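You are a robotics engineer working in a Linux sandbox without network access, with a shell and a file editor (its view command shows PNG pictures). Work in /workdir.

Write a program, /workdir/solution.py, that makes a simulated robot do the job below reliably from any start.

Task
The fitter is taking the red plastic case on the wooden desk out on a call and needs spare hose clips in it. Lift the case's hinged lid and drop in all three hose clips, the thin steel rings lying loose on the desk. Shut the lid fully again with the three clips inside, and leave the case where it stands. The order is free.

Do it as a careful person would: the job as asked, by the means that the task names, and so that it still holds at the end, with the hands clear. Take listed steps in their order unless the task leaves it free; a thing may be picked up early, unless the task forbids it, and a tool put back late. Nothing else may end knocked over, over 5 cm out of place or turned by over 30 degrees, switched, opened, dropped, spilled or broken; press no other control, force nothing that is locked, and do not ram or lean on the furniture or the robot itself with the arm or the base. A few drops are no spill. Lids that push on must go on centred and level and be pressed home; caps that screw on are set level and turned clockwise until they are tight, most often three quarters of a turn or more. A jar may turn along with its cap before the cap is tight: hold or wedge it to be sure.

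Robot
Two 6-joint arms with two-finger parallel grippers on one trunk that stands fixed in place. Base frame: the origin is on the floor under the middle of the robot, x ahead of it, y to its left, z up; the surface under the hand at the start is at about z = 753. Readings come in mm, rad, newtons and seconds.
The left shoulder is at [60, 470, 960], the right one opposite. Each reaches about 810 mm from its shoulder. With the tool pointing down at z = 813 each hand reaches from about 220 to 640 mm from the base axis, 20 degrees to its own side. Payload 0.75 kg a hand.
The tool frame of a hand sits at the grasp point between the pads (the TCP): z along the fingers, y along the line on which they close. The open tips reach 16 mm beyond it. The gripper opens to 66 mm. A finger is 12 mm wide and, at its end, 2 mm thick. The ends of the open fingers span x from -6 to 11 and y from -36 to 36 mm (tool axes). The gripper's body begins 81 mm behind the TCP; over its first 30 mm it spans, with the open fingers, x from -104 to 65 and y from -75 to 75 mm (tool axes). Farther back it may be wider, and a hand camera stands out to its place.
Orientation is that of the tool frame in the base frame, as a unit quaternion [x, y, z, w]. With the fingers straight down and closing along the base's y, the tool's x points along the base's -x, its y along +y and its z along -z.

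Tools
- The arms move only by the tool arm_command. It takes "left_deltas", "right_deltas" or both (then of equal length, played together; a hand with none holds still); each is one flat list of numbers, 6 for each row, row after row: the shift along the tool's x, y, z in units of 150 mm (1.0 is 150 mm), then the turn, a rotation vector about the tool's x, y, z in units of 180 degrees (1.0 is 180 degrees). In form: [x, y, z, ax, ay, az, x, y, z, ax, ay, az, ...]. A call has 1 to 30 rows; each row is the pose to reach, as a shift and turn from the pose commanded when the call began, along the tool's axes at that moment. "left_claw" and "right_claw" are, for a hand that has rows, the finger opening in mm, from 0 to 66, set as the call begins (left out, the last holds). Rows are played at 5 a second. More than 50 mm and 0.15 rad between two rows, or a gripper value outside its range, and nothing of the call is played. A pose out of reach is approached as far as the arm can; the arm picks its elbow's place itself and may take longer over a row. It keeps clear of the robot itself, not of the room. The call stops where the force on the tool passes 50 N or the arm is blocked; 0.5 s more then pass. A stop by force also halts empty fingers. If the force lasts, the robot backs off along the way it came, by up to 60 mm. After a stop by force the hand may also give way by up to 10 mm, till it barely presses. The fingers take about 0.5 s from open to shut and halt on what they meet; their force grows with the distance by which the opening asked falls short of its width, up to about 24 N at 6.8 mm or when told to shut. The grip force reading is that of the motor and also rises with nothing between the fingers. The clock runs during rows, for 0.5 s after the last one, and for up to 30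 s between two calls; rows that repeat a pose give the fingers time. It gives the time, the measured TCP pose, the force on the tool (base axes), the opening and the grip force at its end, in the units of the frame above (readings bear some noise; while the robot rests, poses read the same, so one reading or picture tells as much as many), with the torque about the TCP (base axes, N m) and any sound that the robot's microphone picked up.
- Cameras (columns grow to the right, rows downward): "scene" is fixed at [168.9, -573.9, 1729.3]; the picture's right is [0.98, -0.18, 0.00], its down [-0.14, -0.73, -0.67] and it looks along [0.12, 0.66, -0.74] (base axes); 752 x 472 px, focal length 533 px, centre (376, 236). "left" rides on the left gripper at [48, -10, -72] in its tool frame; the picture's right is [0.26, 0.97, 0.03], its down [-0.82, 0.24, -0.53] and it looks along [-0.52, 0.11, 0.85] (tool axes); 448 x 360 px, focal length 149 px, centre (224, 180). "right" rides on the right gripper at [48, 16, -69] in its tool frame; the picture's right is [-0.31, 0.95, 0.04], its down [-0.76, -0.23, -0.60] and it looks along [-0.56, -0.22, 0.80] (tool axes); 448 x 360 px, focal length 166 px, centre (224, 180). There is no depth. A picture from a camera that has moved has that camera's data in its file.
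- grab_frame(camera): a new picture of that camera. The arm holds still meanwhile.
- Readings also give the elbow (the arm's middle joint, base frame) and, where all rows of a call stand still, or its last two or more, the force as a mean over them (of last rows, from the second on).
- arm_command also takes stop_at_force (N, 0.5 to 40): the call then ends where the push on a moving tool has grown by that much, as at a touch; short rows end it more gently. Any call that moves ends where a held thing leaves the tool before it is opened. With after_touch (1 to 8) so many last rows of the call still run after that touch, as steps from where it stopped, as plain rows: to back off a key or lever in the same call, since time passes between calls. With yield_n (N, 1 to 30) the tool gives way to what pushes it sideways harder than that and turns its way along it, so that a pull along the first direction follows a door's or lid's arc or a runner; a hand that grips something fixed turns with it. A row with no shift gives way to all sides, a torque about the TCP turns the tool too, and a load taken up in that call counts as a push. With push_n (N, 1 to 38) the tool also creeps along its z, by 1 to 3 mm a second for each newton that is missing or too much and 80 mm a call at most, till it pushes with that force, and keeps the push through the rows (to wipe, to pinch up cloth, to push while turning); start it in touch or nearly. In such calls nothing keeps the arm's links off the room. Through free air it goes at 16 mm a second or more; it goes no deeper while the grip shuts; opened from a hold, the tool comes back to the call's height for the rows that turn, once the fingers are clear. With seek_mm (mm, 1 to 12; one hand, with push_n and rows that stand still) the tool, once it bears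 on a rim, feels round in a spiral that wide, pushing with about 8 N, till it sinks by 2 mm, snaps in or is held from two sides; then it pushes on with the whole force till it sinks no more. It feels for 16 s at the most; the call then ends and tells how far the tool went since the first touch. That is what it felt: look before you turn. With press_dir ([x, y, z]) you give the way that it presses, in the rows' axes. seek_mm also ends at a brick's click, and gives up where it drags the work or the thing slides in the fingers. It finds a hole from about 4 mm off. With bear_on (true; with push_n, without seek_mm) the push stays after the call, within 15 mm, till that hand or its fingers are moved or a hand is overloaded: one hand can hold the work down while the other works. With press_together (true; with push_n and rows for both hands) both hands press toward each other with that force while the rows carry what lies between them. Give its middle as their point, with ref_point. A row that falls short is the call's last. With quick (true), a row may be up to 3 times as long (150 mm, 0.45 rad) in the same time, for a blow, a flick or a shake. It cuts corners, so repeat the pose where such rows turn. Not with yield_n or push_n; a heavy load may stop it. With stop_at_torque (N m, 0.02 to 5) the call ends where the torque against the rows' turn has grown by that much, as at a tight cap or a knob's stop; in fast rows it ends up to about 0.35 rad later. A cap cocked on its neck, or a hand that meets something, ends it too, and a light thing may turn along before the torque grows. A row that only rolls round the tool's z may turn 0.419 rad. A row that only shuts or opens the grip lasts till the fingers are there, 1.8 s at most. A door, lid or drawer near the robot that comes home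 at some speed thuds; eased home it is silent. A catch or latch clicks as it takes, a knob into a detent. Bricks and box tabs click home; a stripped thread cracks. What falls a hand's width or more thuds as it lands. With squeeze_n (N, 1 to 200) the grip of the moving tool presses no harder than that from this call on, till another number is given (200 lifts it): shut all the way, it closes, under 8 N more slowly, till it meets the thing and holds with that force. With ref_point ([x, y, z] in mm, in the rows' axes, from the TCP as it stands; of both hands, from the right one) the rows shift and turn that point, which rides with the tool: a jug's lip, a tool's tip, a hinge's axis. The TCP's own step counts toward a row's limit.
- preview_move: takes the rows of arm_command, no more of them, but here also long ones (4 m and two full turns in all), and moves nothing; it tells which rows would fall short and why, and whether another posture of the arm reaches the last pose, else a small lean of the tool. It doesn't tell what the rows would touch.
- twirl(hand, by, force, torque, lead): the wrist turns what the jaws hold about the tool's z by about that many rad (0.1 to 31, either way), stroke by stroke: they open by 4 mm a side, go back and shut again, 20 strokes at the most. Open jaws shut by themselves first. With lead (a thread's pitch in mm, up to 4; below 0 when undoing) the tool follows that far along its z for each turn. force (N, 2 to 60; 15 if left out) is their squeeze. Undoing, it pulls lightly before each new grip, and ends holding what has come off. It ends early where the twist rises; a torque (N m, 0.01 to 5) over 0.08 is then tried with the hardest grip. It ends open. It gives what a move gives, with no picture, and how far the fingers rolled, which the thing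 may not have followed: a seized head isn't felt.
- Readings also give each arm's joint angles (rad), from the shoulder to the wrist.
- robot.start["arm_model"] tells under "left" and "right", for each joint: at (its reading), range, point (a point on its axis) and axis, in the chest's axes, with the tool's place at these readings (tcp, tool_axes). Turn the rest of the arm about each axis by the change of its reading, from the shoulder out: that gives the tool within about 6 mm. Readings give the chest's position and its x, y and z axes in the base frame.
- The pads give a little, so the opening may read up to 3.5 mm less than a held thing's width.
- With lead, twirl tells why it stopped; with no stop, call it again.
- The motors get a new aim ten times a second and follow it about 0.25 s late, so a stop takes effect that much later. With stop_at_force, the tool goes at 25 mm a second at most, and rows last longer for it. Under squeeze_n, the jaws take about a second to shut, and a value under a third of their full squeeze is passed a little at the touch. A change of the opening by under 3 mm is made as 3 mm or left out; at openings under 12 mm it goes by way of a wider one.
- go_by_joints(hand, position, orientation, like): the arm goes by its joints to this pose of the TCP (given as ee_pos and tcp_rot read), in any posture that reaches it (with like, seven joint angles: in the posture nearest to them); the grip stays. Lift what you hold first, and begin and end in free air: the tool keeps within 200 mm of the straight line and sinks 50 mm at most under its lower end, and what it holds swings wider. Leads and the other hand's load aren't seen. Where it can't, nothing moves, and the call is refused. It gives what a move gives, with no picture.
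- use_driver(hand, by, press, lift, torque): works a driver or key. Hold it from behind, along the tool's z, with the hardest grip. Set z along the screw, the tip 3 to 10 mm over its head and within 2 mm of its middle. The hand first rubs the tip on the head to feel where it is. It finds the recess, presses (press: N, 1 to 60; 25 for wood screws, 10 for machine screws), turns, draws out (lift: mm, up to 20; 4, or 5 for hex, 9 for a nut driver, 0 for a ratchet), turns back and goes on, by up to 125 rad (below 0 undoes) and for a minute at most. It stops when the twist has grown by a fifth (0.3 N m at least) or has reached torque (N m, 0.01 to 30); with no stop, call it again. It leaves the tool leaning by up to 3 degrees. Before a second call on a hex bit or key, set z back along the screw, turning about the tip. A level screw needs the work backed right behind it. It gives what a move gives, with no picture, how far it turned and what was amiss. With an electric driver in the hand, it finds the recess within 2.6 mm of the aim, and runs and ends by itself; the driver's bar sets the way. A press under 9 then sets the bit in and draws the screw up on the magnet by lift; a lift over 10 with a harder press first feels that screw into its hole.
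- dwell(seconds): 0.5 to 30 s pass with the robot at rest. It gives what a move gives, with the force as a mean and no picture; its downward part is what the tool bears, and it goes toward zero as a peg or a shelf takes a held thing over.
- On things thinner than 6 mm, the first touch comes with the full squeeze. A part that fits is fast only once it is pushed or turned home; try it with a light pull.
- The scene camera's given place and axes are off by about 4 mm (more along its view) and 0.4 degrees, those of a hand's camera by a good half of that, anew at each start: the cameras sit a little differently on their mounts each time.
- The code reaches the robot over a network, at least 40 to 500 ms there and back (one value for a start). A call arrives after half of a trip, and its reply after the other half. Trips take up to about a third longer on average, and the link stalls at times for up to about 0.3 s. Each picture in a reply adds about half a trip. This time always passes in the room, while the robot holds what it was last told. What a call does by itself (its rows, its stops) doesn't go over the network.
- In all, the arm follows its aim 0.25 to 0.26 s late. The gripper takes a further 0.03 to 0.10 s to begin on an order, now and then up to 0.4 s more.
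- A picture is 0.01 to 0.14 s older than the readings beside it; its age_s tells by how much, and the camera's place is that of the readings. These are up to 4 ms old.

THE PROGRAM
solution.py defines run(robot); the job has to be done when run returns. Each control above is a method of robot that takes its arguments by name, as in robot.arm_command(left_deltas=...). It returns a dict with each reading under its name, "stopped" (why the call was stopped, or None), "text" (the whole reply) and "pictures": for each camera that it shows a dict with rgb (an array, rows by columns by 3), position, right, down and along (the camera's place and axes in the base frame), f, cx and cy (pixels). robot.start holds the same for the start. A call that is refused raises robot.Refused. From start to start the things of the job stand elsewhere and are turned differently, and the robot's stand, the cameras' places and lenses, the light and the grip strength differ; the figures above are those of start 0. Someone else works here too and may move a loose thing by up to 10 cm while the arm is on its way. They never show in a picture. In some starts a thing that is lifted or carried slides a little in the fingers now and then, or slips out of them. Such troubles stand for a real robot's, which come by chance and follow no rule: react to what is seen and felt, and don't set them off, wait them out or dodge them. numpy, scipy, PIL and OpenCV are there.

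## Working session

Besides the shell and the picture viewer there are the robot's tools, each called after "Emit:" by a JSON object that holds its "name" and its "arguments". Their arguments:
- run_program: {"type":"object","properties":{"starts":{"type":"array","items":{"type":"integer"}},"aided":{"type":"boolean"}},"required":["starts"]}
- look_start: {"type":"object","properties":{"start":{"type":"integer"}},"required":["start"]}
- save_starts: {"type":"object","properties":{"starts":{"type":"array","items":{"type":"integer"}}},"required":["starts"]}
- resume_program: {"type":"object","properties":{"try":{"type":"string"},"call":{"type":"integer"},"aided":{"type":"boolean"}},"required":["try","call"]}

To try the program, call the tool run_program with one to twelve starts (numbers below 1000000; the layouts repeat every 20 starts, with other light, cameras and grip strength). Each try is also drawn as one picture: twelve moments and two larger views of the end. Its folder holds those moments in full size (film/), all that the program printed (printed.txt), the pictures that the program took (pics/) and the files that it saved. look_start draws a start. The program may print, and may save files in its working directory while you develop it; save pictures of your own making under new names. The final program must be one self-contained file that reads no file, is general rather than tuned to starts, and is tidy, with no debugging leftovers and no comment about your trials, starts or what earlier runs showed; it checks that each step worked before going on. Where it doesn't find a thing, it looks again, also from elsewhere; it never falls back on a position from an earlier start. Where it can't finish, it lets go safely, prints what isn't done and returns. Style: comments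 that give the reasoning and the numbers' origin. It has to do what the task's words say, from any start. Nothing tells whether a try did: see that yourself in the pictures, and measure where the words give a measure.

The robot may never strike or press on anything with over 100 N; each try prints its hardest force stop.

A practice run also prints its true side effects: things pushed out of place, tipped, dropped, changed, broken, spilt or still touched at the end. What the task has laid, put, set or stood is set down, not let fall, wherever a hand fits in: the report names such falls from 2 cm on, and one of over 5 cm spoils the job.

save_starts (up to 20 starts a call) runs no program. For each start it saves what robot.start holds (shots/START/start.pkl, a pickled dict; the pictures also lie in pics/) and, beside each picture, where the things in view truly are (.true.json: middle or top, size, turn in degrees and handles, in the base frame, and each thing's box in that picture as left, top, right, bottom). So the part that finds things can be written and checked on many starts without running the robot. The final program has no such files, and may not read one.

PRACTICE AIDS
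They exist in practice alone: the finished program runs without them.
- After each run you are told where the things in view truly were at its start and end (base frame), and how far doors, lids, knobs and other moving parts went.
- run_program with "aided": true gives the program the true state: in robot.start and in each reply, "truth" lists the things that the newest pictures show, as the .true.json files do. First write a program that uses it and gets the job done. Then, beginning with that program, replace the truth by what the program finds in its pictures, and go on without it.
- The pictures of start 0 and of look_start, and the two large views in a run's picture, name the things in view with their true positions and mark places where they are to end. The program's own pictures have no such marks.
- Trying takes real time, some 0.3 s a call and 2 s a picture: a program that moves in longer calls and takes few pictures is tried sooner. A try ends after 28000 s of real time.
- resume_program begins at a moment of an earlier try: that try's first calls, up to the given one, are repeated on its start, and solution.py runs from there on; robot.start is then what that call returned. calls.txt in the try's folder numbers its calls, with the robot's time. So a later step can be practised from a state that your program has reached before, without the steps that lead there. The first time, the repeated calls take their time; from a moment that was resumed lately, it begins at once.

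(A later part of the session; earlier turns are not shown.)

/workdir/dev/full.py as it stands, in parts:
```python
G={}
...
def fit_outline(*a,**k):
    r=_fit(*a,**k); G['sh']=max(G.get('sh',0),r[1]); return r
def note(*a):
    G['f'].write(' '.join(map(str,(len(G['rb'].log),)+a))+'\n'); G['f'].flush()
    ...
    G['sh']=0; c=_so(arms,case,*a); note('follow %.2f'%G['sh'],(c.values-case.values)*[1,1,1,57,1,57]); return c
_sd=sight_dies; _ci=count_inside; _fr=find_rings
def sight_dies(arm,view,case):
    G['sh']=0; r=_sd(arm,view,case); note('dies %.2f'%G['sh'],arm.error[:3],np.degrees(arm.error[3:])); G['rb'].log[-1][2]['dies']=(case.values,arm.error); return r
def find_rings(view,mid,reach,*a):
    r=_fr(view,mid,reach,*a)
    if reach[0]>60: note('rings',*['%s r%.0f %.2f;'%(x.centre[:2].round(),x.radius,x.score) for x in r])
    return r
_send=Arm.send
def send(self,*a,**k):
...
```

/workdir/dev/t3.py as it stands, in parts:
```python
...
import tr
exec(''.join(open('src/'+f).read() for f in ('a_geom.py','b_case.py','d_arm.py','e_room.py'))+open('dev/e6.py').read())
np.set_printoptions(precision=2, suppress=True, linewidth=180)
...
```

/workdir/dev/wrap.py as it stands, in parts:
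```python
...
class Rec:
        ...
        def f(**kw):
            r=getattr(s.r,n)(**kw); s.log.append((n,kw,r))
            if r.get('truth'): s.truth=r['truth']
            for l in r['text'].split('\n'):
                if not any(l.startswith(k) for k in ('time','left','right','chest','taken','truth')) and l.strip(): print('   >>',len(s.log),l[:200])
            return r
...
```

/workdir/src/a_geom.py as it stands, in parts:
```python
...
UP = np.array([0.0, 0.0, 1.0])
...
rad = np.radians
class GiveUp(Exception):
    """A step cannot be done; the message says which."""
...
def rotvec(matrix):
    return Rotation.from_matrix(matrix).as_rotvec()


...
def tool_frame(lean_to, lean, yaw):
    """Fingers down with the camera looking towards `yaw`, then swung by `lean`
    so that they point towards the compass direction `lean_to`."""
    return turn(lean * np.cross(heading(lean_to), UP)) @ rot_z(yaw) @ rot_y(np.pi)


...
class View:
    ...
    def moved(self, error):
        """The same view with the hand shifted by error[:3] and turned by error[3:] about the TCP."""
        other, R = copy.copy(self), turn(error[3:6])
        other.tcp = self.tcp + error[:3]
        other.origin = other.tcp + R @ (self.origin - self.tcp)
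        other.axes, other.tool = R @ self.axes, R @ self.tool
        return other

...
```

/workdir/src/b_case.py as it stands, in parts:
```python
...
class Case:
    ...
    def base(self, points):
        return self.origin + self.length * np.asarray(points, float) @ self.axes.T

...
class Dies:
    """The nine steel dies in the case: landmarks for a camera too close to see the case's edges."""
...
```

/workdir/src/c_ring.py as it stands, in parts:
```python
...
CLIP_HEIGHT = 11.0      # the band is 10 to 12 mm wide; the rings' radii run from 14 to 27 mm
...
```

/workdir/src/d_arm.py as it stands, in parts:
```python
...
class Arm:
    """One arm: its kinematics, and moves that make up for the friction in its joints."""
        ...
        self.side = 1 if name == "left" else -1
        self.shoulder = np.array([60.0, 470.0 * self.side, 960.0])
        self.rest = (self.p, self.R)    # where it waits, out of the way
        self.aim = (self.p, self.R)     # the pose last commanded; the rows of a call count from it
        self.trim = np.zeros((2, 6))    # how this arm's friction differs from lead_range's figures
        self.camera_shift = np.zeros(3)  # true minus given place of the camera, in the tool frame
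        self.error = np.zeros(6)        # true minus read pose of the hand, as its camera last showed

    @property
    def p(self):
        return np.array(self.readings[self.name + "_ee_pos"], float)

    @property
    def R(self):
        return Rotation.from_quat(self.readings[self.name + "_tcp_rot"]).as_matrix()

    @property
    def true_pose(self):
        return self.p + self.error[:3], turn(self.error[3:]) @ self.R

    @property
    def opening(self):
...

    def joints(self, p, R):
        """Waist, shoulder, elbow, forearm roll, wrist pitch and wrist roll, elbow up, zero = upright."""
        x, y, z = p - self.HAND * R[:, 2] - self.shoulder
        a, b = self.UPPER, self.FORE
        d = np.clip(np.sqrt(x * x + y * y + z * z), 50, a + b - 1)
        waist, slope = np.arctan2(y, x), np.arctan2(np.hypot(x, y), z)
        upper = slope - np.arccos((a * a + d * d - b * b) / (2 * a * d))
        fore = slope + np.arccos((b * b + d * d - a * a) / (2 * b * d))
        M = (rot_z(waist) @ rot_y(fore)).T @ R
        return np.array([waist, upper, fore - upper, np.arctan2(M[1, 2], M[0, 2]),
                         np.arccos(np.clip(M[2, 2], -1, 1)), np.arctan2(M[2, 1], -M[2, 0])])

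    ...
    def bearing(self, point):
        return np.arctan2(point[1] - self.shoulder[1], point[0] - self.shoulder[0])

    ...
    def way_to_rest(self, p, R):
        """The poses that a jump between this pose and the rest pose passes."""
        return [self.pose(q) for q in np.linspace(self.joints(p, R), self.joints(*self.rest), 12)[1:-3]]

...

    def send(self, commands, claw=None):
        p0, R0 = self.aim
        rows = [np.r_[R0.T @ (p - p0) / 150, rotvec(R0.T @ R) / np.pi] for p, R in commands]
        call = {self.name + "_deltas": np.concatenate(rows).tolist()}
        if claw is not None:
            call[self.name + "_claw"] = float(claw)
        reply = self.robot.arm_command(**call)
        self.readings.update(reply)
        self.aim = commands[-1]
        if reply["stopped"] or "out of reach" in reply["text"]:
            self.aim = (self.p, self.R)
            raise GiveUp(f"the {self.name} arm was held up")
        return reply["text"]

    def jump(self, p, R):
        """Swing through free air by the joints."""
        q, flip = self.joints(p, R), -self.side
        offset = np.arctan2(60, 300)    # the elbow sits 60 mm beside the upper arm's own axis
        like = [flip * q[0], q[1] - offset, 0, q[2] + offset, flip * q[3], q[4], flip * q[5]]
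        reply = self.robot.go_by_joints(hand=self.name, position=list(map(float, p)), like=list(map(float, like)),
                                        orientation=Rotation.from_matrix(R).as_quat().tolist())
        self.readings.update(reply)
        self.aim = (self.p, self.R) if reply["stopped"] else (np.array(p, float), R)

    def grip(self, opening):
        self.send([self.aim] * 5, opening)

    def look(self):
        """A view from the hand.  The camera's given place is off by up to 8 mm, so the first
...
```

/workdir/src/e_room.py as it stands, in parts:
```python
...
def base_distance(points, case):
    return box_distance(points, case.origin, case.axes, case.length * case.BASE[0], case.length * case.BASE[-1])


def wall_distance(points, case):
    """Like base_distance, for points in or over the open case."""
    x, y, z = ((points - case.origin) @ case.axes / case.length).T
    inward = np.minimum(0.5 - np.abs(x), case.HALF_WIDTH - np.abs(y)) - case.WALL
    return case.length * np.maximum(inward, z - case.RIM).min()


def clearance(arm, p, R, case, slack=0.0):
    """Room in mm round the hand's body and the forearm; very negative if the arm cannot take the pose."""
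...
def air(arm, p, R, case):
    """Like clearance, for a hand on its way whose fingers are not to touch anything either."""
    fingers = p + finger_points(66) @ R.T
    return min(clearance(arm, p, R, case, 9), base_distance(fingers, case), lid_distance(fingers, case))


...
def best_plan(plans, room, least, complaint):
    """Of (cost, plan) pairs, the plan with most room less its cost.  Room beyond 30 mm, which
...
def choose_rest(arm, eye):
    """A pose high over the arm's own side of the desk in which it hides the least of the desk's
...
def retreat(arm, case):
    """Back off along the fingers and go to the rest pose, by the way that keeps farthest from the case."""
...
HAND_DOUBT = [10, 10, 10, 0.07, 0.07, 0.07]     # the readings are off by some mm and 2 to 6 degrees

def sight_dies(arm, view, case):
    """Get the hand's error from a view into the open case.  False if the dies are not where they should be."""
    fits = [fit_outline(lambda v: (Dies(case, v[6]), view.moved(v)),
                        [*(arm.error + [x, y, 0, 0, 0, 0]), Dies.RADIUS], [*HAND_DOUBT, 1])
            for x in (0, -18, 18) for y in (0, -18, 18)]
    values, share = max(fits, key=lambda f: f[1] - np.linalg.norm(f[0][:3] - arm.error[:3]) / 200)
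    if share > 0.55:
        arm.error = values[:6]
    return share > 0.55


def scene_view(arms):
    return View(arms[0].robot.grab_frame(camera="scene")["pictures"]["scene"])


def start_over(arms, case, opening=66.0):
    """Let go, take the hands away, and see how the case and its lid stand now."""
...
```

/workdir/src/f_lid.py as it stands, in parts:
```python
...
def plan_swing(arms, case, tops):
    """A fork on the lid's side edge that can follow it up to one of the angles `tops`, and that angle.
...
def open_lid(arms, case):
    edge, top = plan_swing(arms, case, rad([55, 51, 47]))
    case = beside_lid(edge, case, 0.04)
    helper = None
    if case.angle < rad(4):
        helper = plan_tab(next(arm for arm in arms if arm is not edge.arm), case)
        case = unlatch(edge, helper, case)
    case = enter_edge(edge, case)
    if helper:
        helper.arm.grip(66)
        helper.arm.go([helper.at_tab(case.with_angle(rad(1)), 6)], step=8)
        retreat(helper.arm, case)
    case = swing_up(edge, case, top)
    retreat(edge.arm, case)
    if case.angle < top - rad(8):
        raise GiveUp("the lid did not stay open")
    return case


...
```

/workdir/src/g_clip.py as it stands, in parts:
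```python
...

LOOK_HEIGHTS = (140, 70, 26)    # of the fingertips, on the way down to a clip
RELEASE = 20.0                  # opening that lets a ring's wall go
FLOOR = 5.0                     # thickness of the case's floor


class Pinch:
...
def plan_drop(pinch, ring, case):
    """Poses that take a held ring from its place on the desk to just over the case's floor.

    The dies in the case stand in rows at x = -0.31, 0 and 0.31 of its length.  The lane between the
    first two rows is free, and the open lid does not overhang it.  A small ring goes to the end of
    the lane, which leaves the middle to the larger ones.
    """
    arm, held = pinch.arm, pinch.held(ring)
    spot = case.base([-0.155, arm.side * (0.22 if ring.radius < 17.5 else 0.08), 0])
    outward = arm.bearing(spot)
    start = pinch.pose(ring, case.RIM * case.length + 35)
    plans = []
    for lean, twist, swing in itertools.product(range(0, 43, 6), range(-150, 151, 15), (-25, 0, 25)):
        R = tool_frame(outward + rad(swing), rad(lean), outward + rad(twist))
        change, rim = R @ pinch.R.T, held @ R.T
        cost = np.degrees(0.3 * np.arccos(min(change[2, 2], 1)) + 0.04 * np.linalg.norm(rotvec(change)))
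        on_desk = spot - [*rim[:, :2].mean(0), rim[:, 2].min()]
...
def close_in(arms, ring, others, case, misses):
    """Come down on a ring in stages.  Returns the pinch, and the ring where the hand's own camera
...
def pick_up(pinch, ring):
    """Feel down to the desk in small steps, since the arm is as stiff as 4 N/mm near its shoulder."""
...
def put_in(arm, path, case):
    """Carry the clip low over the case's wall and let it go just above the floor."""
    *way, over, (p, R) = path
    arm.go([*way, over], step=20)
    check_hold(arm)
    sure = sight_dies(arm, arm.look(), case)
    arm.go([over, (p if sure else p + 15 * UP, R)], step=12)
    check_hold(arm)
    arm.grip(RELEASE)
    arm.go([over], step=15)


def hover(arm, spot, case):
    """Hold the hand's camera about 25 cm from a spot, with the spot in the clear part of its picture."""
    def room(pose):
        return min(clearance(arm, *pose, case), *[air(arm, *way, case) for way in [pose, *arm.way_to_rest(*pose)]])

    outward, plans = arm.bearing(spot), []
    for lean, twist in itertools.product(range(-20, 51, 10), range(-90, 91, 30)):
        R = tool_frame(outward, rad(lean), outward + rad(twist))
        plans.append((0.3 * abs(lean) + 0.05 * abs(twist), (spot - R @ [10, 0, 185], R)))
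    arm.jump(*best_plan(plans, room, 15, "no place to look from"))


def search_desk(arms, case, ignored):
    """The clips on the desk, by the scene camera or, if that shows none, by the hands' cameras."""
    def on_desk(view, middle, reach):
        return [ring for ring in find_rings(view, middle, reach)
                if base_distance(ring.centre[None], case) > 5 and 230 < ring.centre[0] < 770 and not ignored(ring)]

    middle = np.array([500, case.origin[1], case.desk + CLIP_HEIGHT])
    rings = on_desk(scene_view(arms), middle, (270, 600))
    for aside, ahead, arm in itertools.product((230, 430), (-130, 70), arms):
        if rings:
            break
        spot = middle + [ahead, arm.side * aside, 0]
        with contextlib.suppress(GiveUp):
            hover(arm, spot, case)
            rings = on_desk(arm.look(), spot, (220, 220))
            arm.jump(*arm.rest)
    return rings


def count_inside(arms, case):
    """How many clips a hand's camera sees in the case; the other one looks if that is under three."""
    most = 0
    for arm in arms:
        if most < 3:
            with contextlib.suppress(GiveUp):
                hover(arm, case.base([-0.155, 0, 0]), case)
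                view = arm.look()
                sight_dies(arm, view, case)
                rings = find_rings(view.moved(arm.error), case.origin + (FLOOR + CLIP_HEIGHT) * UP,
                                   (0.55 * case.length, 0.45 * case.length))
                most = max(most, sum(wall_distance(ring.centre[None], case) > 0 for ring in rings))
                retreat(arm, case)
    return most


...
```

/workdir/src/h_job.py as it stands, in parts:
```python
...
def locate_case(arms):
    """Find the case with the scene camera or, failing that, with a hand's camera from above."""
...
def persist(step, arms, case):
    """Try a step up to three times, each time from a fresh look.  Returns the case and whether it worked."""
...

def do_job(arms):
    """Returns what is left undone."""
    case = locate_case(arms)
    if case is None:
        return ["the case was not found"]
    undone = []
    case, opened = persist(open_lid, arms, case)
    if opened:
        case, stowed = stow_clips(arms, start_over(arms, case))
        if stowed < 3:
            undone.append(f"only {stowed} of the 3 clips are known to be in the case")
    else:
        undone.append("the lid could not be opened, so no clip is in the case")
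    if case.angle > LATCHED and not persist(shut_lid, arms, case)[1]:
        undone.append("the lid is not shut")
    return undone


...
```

```bash
cd /workdir && cp -r src dev/src_bak4 && python - <<'E'
import re
def sub(f,a,b):
    s=open('src/'+f).read(); assert s.count(a)==1,(f,a,s.count(a)); open('src/'+f,'w').write(s.replace(a,b))
# arm: refusals and stops all become GiveUp
sub('d_arm.py','''    def send(self, commands, claw=None):
        p0, R0 = self.aim
        rows = [np.r_[R0.T @ (p - p0) / 150, rotvec(R0.T @ R) / np.pi] for p, R in commands]
        call = {self.name + "_deltas": np.concatenate(rows).tolist()}
        if claw is not None:
            call[self.name + "_claw"] = float(claw)
        reply = self.robot.arm_command(**call)
        self.readings.update(reply)
        self.aim = commands[-1]
        if reply["stopped"] or "out of reach" in reply["text"]:
            self.aim = (self.p, self.R)
            raise GiveUp(f"the {self.name} arm was held up")
        return reply["text"]
''','''    def call(self, control, aim, **arguments):
        """Run a control that is to end with the command at `aim`, and return the reply's text."""
        try:
            reply = control(**arguments)
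        except self.robot.Refused as refusal:
            raise GiveUp(f"a move of the {self.name} arm was refused") from refusal
        self.readings.update(reply)
        if reply["stopped"] or "out of reach" in reply["text"]:
            self.aim = (self.p, self.R)
            raise GiveUp(f"the {self.name} arm was held up")
        self.aim = aim
        return reply["text"]

    def send(self, commands, claw=None):
        p0, R0 = self.aim
        rows = [np.r_[R0.T @ (p - p0) / 150, rotvec(R0.T @ R) / np.pi] for p, R in commands]
        arguments = {self.name + "_deltas": np.concatenate(rows).tolist()}
        if claw is not None:
            arguments[self.name + "_claw"] = float(claw)
        return self.call(self.robot.arm_command, commands[-1], **arguments)
''')
sub('d_arm.py','''        reply = self.robot.go_by_joints(hand=self.name, position=list(map(float, p)), like=list(map(float, like)),
                                        orientation=Rotation.from_matrix(R).as_quat().tolist())
        self.readings.update(reply)
        self.aim = (self.p, self.R) if reply["stopped"] else (np.array(p, float), R)
''','''        self.call(self.robot.go_by_joints, (p, R), hand=self.name, position=p.tolist(),
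                  orientation=Rotation.from_matrix(R).as_quat().tolist(), like=list(map(float, like)))
''')
sub('d_arm.py','''    def joints(self, p, R):
''','''    @property
    def resting(self):
        return np.linalg.norm(self.p - self.rest[0]) < 30

    def joints(self, p, R):
''')
sub('e_room.py','''    for arm in arms:
        if np.linalg.norm(arm.p - arm.rest[0]) > 30:
            with contextlib.suppress(GiveUp):
                arm.grip(np.clip(arm.opening, opening, 66))
            retreat(arm, case)
    return''','''    for arm in 3 * arms:
        if not arm.resting:
            with contextlib.suppress(GiveUp):
                arm.grip(np.clip(arm.opening, opening, 66))
            with contextlib.suppress(GiveUp):
                retreat(arm, case)
    if not all(arm.resting for arm in arms):
        raise GiveUp("a hand cannot get clear")
    return''')
s=open('src/g_clip.py').read()
s=s[:s.index('def hover(')]+'''def peek(arm, spot, case):
    """A view of a spot from about 25 cm, with the spot in the clear part of the hand's picture.
    None if this arm cannot get there."""
    def room(pose):
        return min(clearance(arm, *pose, case), *[air(arm, *way, case) for way in [pose, *arm.way_to_rest(*pose)]])

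    outward, plans = arm.bearing(spot), []
    for lean, twist in itertools.product(range(-20, 51, 10), range(-90, 91, 30)):
        R = tool_frame(outward, rad(lean), outward + rad(twist))
        plans.append((0.3 * abs(lean) + 0.05 * abs(twist), (spot - R @ [10, 0, 185], R)))
    try:
        pose = best_plan(plans, room, 15, "there is no place to look from")
    except GiveUp:
        return None
    arm.jump(*pose)
    view = arm.look()
    arm.jump(*arm.rest)
    return view


def search_desk(arms, case, ignored):
    """The clips on the desk, by the scene camera or, if that shows none, by the hands' cameras."""
    def on_desk(view, middle, reach):
        return [ring for ring in find_rings(view, middle, reach)
                if base_distance(ring.centre[None], case) > 5 and 230 < ring.centre[0] < 770
                and 12.5 < ring.radius < 31 and not ignored(ring)]

    middle = np.array([500, case.origin[1], case.desk + CLIP_HEIGHT])
    rings = on_desk(scene_view(arms), middle, (270, 600))
    for aside, ahead, arm in itertools.product((230, 430), (-130, 70), arms):
        spot = middle + [ahead, arm.side * aside, 0]
        if not rings and (view := peek(arm, spot, case)):
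            rings = on_desk(view, spot, (220, 220))
    return rings


def count_inside(arms, case):
    """How many clips a hand's camera sees in the case; the other one looks if that is under three."""
    most = 0
    for arm in arms:
        if most < CLIPS and (view := peek(arm, case.base([LANE, 0, 0]), case)):
            error = fit_dies(view, case)[0]
            rings = find_rings(view.moved(error), case.origin + (FLOOR + CLIP_HEIGHT) * UP,
                               (0.55 * case.length, 0.45 * case.length))
            most = max(most, sum(wall_distance(ring.centre[None], case) > 0 for ring in rings))
    return most


def stow_clips(arms, case):
    """Move clips from the desk into the open case.  Returns the case and how many are seen inside."""
    delivered, missed = 0, []

    def misses(ring):
        return sum(np.linalg.norm(ring.centre - place) < 30 for place in missed)

    for _ in range(14):
        rings = sorted(search_desk(arms, case, lambda ring: misses(ring) >= 3), key=misses)
        if not rings:
            break       # a clip that slipped out of the fingers may have fallen into the case
        try:
            pinch, ring = close_in(arms, rings[0], rings[1:], case, misses(rings[0]))
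            path = plan_drop(pinch, ring, case)
            pick_up(pinch, ring)
            put_in(pinch.arm, path, case)
            delivered += 1
            retreat(pinch.arm, case)
            if delivered >= CLIPS and count_inside(arms, case) >= CLIPS:
                return case, CLIPS
        except GiveUp as trouble:
            print(f"{trouble}; looking again")
            missed.append(rings[0].centre)
            case = start_over(arms, case, RELEASE)
    return case, count_inside(arms, case)


'''
open('src/g_clip.py','w').write(s)
sub('g_clip.py','''LOOK_HEIGHTS = (140''','''CLIPS = 3
LOOK_HEIGHTS = (140''')
sub('g_clip.py','''FLOOR = 5.0                     # thickness of the case's floor
''','''FLOOR = 5.0                     # thickness of the case's floor
LANE = -0.155                   # midway between the first two rows of dies, in case lengths
''')
sub('g_clip.py','''    The dies in the case stand in rows at x = -0.31, 0 and 0.31 of its length.  The lane between the
    first two rows is free, and the open lid does not overhang it.  A small ring goes to the end of
    the lane, which leaves the middle to the larger ones.
''','''    The lane between the first two rows of dies is free, and the open lid does not overhang it.
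    A small ring goes to the end of the lane, which leaves the middle to the larger ones.
''')
sub('g_clip.py','case.base([-0.155, arm.side','case.base([LANE, arm.side')
sub('g_clip.py','''    sure = sight_dies(arm, arm.look(), case)
''','''    arm.error, sure = fit_dies(arm.look(), case)
''')
sub('e_room.py','''def sight_dies(arm, view, case):
    """Get the hand's error from a view into the open case.  False if the dies are not where they should be."""
    fits = [fit_outline(lambda v: (Dies(case, v[6]), view.moved(v)),
                        [*(arm.error + [x, y, 0, 0, 0, 0]), Dies.RADIUS], [*HAND_DOUBT, 1])
            for x in (0, -18, 18) for y in (0, -18, 18)]
    values, share = max(fits, key=lambda f: f[1] - np.linalg.norm(f[0][:3] - arm.error[:3]) / 200)
    if share > 0.55:
        arm.error = values[:6]
    return share > 0.55
''','''def fit_dies(view, case):
    """The hand's error from its view into the open case, and whether the dies were found to give it."""
    fits = [fit_outline(lambda v: (Dies(case, v[6]), view.moved(v)),
                        [x, y, 0, 0, 0, 0, Dies.RADIUS], [*HAND_DOUBT, 1])
            for x in (0, -18, 18) for y in (0, -18, 18)]
    values, share = max(fits, key=lambda f: f[1] - np.linalg.norm(f[0][:3]) / 200)
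    return values[:6] * (share > 0.55), share > 0.55
''')
sub('f_lid.py','''    edge, top = plan_swing(arms, case, rad([55, 51, 47]))
''','''    if case.angle > rad(45):
        return case
    edge, top = plan_swing(arms, case, rad([55, 51, 47]))
''')
s=open('src/h_job.py').read()
s=s[:s.index('def do_job(')]+'''def do_job(arms, undone):
    """Open the lid, stow the clips and shut the lid, keeping the dict `undone` up to date."""
    case = locate_case(arms)
    undone["lid"] = "the lid is not shut"
    case, opened = persist(open_lid, arms, case)
    if opened:
        case, inside = stow_clips(arms, start_over(arms, case))
        undone["clips"] = f"only {inside} of the {CLIPS} clips were seen in the case"
        if inside >= CLIPS:
            del undone["clips"]
    if persist(shut_lid, arms, case)[1]:
        del undone["lid"]


def run(robot):
    readings = dict(robot.start)
    arms = [Arm(robot, readings, name) for name in ("right", "left")]
    eye = np.array(robot.start["pictures"]["scene"]["position"], float)
    undone = {"clips": "the clips are not all in the case"}
    try:
        for arm in arms:
            arm.rest = choose_rest(arm, eye)
            arm.look()      # sets the camera's place right
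            arm.jump(*arm.rest)
        do_job(arms, undone)
    except GiveUp as trouble:   # only raised this far with the hands open and empty
        print(f"Stopping: {trouble}.")
    print("Not done: " + "; ".join(undone.values()) if undone else "The clips are in the case and its lid is shut.")
'''
s=s.replace('''            arm.jump(*arm.rest)
    return case
''','''            arm.jump(*arm.rest)
    if case is None:
        raise GiveUp("the case is nowhere to be seen")
    return case
''')
open('src/h_job.py','w').write(s)
s=open('dev/full.py').read()
s=s.replace("_sd=sight_dies","_sd=fit_dies").replace('''def sight_dies(arm,view,case):
    G['sh']=0; r=_sd(arm,view,case); note('dies %.2f'%G['sh'],arm.error[:3],np.degrees(arm.error[3:])); G['rb'].log[-1][2]['dies']=(case.values,arm.error); return r''','''def fit_dies(view,case):
    G['sh']=0; r=_sd(view,case); note('dies %.2f'%G['sh'],r[0][:3],np.degrees(r[0][3:])); G['rb'].log[-1][2]['dies']=(case.values,r[0]); return r''')
s=s.replace("_send=Arm.send","""_print=print
def print(*a):
    _print(*a)
    if 'f' in G: note('PRINT',*a)
_send=Arm.send""")
open('dev/full.py','w').write(s)
E
sh dev/mk.sh full; python -c "import solution"; python --version; grep -n sight_dies -r src dev/*.py
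```

```text
Python 3.13.15
```

Emit:
{"name": "run_program", "arguments": {"starts": [200,201,202,204,206,207,208,210,211,212], "aided": false}}

```text
start 200: the program ran to its end; ended at 219 s after 125 calls; force stops 0; side effects: none; picture: runs/029_start200/film.png
truly, at the start (base frame, mm): tool case lid middle [507.0, 86.0, 850.0], turned to 5.9 degrees (shut 0.0, open 60.0); hose clip middle [343.0, -202.0, 758.0], turned 27.0 degrees; hose clip middle [545.0, 357.0, 758.0], turned -6.0 degrees; hose clip middle [392.0, -144.0, 758.0], turned -22.0 degrees
truly, at the end (base frame, mm): tool case lid middle [504.0, 85.0, 832.0], turned to -0.0 degrees (shut 0.0, open 60.0); hose clip middle [459.0, 4.0, 764.0], turned 77.0 degrees; hose clip middle [452.0, 101.0, 764.0], turned -44.0 degrees
truly, parts that move: tool case lid turns from 0 (shut) to 60 (open) degrees: 5.9 at the start, -0 to 53.5 on the way, -0 at the end; middle pedestal top drawer slides from 0 (shut) to 400 (open) mm: 0 at the start, 0 to 0 on the way, 0 at the end
   >> 116 heard: click
The clips are in the case and its lid is shut.

start 201: the program ran to its end; ended at 260 s after 151 calls; force stops 0; side effects: none; picture: runs/029_start201/film.png
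truly, at the start (base frame, mm): tool case lid middle [557.0, -49.0, 827.0], turned to -0.0 degrees (shut 0.0, open 60.0); hose clip middle [356.0, -373.0, 752.0], turned -177.0 degrees; hose clip middle [426.0, 232.0, 752.0], turned -13.0 degrees; hose clip middle [519.0, -263.0, 752.0], turned -112.0 degrees
truly, at the end (base frame, mm): tool case lid middle [568.0, -37.0, 827.0], turned to -0.0 degrees (shut 0.0, open 60.0); red tool case top [568.0, -37.0, 752.0], turned -95.0 degrees; hose clip middle [511.0, -8.0, 758.0], turned -129.0 degrees; hose clip middle [508.0, -61.0, 758.0], turned 143.0 degrees
truly, parts that move: tool case lid turns from 0 (shut) to 60 (open) degrees: -0 at the start, -0 to 52.9 on the way, -0 at the end; middle pedestal top drawer slides from 0 (shut) to 400 (open) mm: 0 at the start, 0 to 0 on the way, 0 at the end; far pedestal top drawer slides from 0 (shut) to 400 (open) mm: 20 at the start, 20 to 20 on the way, 20 at the end
   >> 142 heard: click
The clips are in the case and its lid is shut.

start 202: the program ran to its end; ended at 287 s after 148 calls; force stops 0; side effects: none; picture: runs/029_start202/film.png
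truly, at the start (base frame, mm): tool case lid middle [490.0, -46.0, 824.0], turned to -0.0 degrees (shut 0.0, open 60.0); hose clip middle [302.0, -221.0, 750.0], turned 46.0 degrees; hose clip middle [519.0, 290.0, 750.0], turned 109.0 degrees; hose clip middle [346.0, -393.0, 750.0], turned 71.0 degrees
truly, at the end (base frame, mm): tool case lid middle [489.0, -44.0, 824.0], turned to -0.0 degrees (shut 0.0, open 60.0); red tool case top [490.0, -44.0, 749.0], turned -97.0 degrees; hose clip middle [436.0, -9.0, 755.0], turned 9.0 degrees
truly, parts that move: tool case lid turns from 0 (shut) to 60 (open) degrees: -0 at the start, -0 to 53.6 on the way, -0 at the end; middle pedestal top drawer slides from 0 (shut) to 400 (open) mm: 0 at the start, 0 to 0 on the way, 0 at the end; far pedestal top drawer slides from 0 (shut) to 400 (open) mm: 20 at the start, 20 to 20 on the way, 20 at the end
   >> 139 heard: click
The clips are in the case and its lid is shut.

start 204: the program ran to its end; ended at 495 s after 267 calls; force stops 0; side effects: none; picture: runs/029_start204/film.png
truly, at the start (base frame, mm): tool case lid middle [534.0, 82.0, 844.0], turned to 10.6 degrees (shut 0.0, open 60.0); hose clip middle [416.0, -200.0, 748.0], turned 49.0 degrees; red tool case top [528.0, 82.0, 748.0], turned -86.0 degrees; hose clip middle [490.0, 330.0, 748.0], turned 114.0 degrees; hose clip middle [568.0, -126.0, 748.0], turned -105.0 degrees
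truly, at the end (base frame, mm): tool case lid middle [528.0, 81.0, 816.0], turned to 0.4 degrees (shut 0.0, open 60.0); hose clip middle [476.0, 107.0, 753.0], turned 37.0 degrees; hose clip middle [568.0, -126.0, 748.0], turned -105.0 degrees; small mug middle [663.0, 464.0, 785.0], turned -62.0 degrees
truly, parts that move: tool case lid turns from 0 (shut) to 60 (open) degrees: 10.6 at the start, 0.4 to 51.9 on the way, 0.4 at the end; far pedestal top drawer slides from 0 (shut) to 400 (open) mm: 20 at the start, 20 to 20 on the way, 20 at the end; middle pedestal top drawer slides from 0 (shut) to 400 (open) mm: 0 at the start, 0 to 0 on the way, 0 at the end
the fingers have lost the clip; looking again
a clip is no longer where it was seen; looking again
the fingers have lost the clip; looking again
the fingers have lost the clip; looking again
a clip is out of reach; looking again
the right arm was held up; looking again
the inside of the case is out of reach; looking again
the inside of the case is out of reach; looking again
   >> 258 heard: click
Not done: only 2 of the 3 clips were seen in the case

start 206: the program ran to its end; ended at 301 s after 161 calls; force stops 0; side effects: none; picture: runs/029_start206/film.png
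truly, at the start (base frame, mm): tool case lid middle [466.0, 40.0, 829.0], turned to -0.0 degrees (shut 0.0, open 60.0); hose clip middle [383.0, -311.0, 755.0], turned 157.0 degrees; hose clip middle [320.0, 237.0, 755.0], turned 25.0 degrees; hose clip middle [517.0, -170.0, 755.0], turned 106.0 degrees
truly, at the end (base frame, mm): tool case lid middle [468.0, 40.0, 829.0], turned to -0.0 degrees (shut 0.0, open 60.0); hose clip middle [413.0, -42.0, 760.0], turned -56.0 degrees; hose clip middle [415.0, 65.0, 760.0], turned -5.0 degrees
truly, parts that move: tool case lid turns from 0 (shut) to 60 (open) degrees: -0 at the start, -0 to 54.3 on the way, -0 at the end; far pedestal top drawer slides from 0 (shut) to 400 (open) mm: 20 at the start, 20 to 20 on the way, 20 at the end
   >> 152 heard: click
The clips are in the case and its lid is shut.

start 207: the program ran to its end; ended at 308 s after 172 calls; force stops 0; side effects: none; picture: runs/029_start207/film.png
truly, at the start (base frame, mm): tool case lid middle [494.0, 46.0, 831.0], turned to -0.0 degrees (shut 0.0, open 60.0); hose clip middle [417.0, -229.0, 756.0], turned 68.0 degrees; hose clip middle [496.0, 212.0, 756.0], turned 104.0 degrees; hose clip middle [495.0, -169.0, 756.0], turned -32.0 degrees
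truly, at the end (base frame, mm): tool case lid middle [498.0, 43.0, 831.0], turned to -0.0 degrees (shut 0.0, open 60.0); hose clip middle [441.0, 70.0, 761.0], turned -177.0 degrees; far pedestal top drawer middle [413.0, 528.0, 578.0], slid to 20.0 (shut 0.0, open 400.0); threading die middle [382.0, 109.0, 762.0], turned -93.0 degrees
truly, parts that move: tool case lid turns from 0 (shut) to 60 (open) degrees: -0 at the start, -0 to 53.2 on the way, -0 at the end; far pedestal top drawer slides from 0 (shut) to 400 (open) mm: 20 at the start, 20 to 20 on the way, 20 at the end
   >> 163 heard: click
The clips are in the case and its lid is shut.

start 208: the program ran to its end; ended at 264 s after 165 calls; force stops 0; side effects: none; picture: runs/029_start208/film.png
truly, at the start (base frame, mm): tool case lid middle [497.0, 40.0, 823.0], turned to -0.0 degrees (shut 0.0, open 60.0); hose clip middle [420.0, -189.0, 757.0], turned 125.0 degrees; hose clip middle [528.0, 189.0, 757.0], turned -84.0 degrees; hose clip middle [479.0, -320.0, 757.0], turned -121.0 degrees
truly, at the end (base frame, mm): tool case lid middle [509.0, 29.0, 823.0], turned to -0.0 degrees (shut 0.0, open 60.0); hose clip middle [467.0, 65.0, 762.0], turned 7.0 degrees; hose clip middle [453.0, 8.0, 761.0], turned 106.0 degrees
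truly, parts that move: tool case lid turns from 0 (shut) to 60 (open) degrees: -0 at the start, -0 to 54.2 on the way, -0 at the end; far pedestal top drawer slides from 0 (shut) to 400 (open) mm: 20 at the start, 20 to 20 on the way, 20 at the end
   >> 156 heard: click
The clips are in the case and its lid is shut.

start 210: the program ran to its end; ended at 297 s after 153 calls; force stops 0; side effects: none; picture: runs/029_start210/film.png
truly, at the start (base frame, mm): tool case lid middle [511.0, 36.0, 850.0], turned to 9.3 degrees (shut 0.0, open 60.0); hose clip middle [431.0, -133.0, 755.0], turned -142.0 degrees; hose clip middle [471.0, 399.0, 755.0], turned -175.0 degrees; hose clip middle [550.0, -305.0, 755.0], turned 171.0 degrees
truly, at the end (base frame, mm): tool case lid middle [517.0, 29.0, 823.0], turned to -0.0 degrees (shut 0.0, open 60.0); hose clip middle [460.0, 50.0, 760.0], turned 126.0 degrees
truly, parts that move: tool case lid turns from 0 (shut) to 60 (open) degrees: 9.3 at the start, -0 to 52.7 on the way, -0 at the end; middle pedestal top drawer slides from 0 (shut) to 400 (open) mm: 0 at the start, 0 to 0 on the way, 0 at the end; far pedestal top drawer slides from 0 (shut) to 400 (open) mm: 20 at the start, 20 to 20 on the way, 20 at the end
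the fingers have lost the clip; looking again
a clip is no longer where it was seen; looking again
   >> 144 heard: click
The clips are in the case and its lid is shut.

start 211: the program ran to its end; ended at 303 s after 181 calls; force stops 0; side effects: none; picture: runs/029_start211/film.png
truly, at the start (base frame, mm): tool case lid middle [507.0, 9.0, 826.0], turned to -0.0 degrees (shut 0.0, open 60.0); hose clip middle [369.0, -218.0, 759.0], turned 95.0 degrees; hose clip middle [583.0, 338.0, 759.0], turned -25.0 degrees; hose clip middle [405.0, -281.0, 759.0], turned -171.0 degrees
truly, at the end (base frame, mm): 
truly, parts that move: tool case lid turns from 0 (shut) to 60 (open) degrees: -0 at the start, -0 to 52.8 on the way, 0 at the end; middle pedestal top drawer slides from 0 (shut) to 400 (open) mm: 0 at the start, 0 to 0 on the way, 0 at the end
   >> 172 heard: click
Not done: only 2 of the 3 clips were seen in the case

start 212: the program ran to its end; ended at 362 s after 168 calls; force stops 0; side effects: none; picture: runs/029_start212/film.png
truly, at the start (base frame, mm): tool case lid middle [510.0, 36.0, 843.0], turned to 7.3 degrees (shut 0.0, open 60.0); hose clip middle [359.0, -161.0, 756.0], turned -8.0 degrees; hose clip middle [396.0, 242.0, 756.0], turned 22.0 degrees; hose clip middle [445.0, -167.0, 756.0], turned -44.0 degrees
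truly, at the end (base frame, mm): tool case lid middle [511.0, 35.0, 823.0], turned to -0.0 degrees (shut 0.0, open 60.0); hose clip middle [456.0, 22.0, 761.0], turned -144.0 degrees
truly, parts that move: tool case lid turns from 0 (shut) to 60 (open) degrees: 7.3 at the start, -0 to 54.2 on the way, -0 at the end; middle pedestal top drawer slides from 0 (shut) to 400 (open) mm: 0 at the start, 0 to 0 on the way, 0 at the end
the case is not where it was seen before; looking again
   >> 159 heard: click
The clips are in the case and its lid is shut.
```

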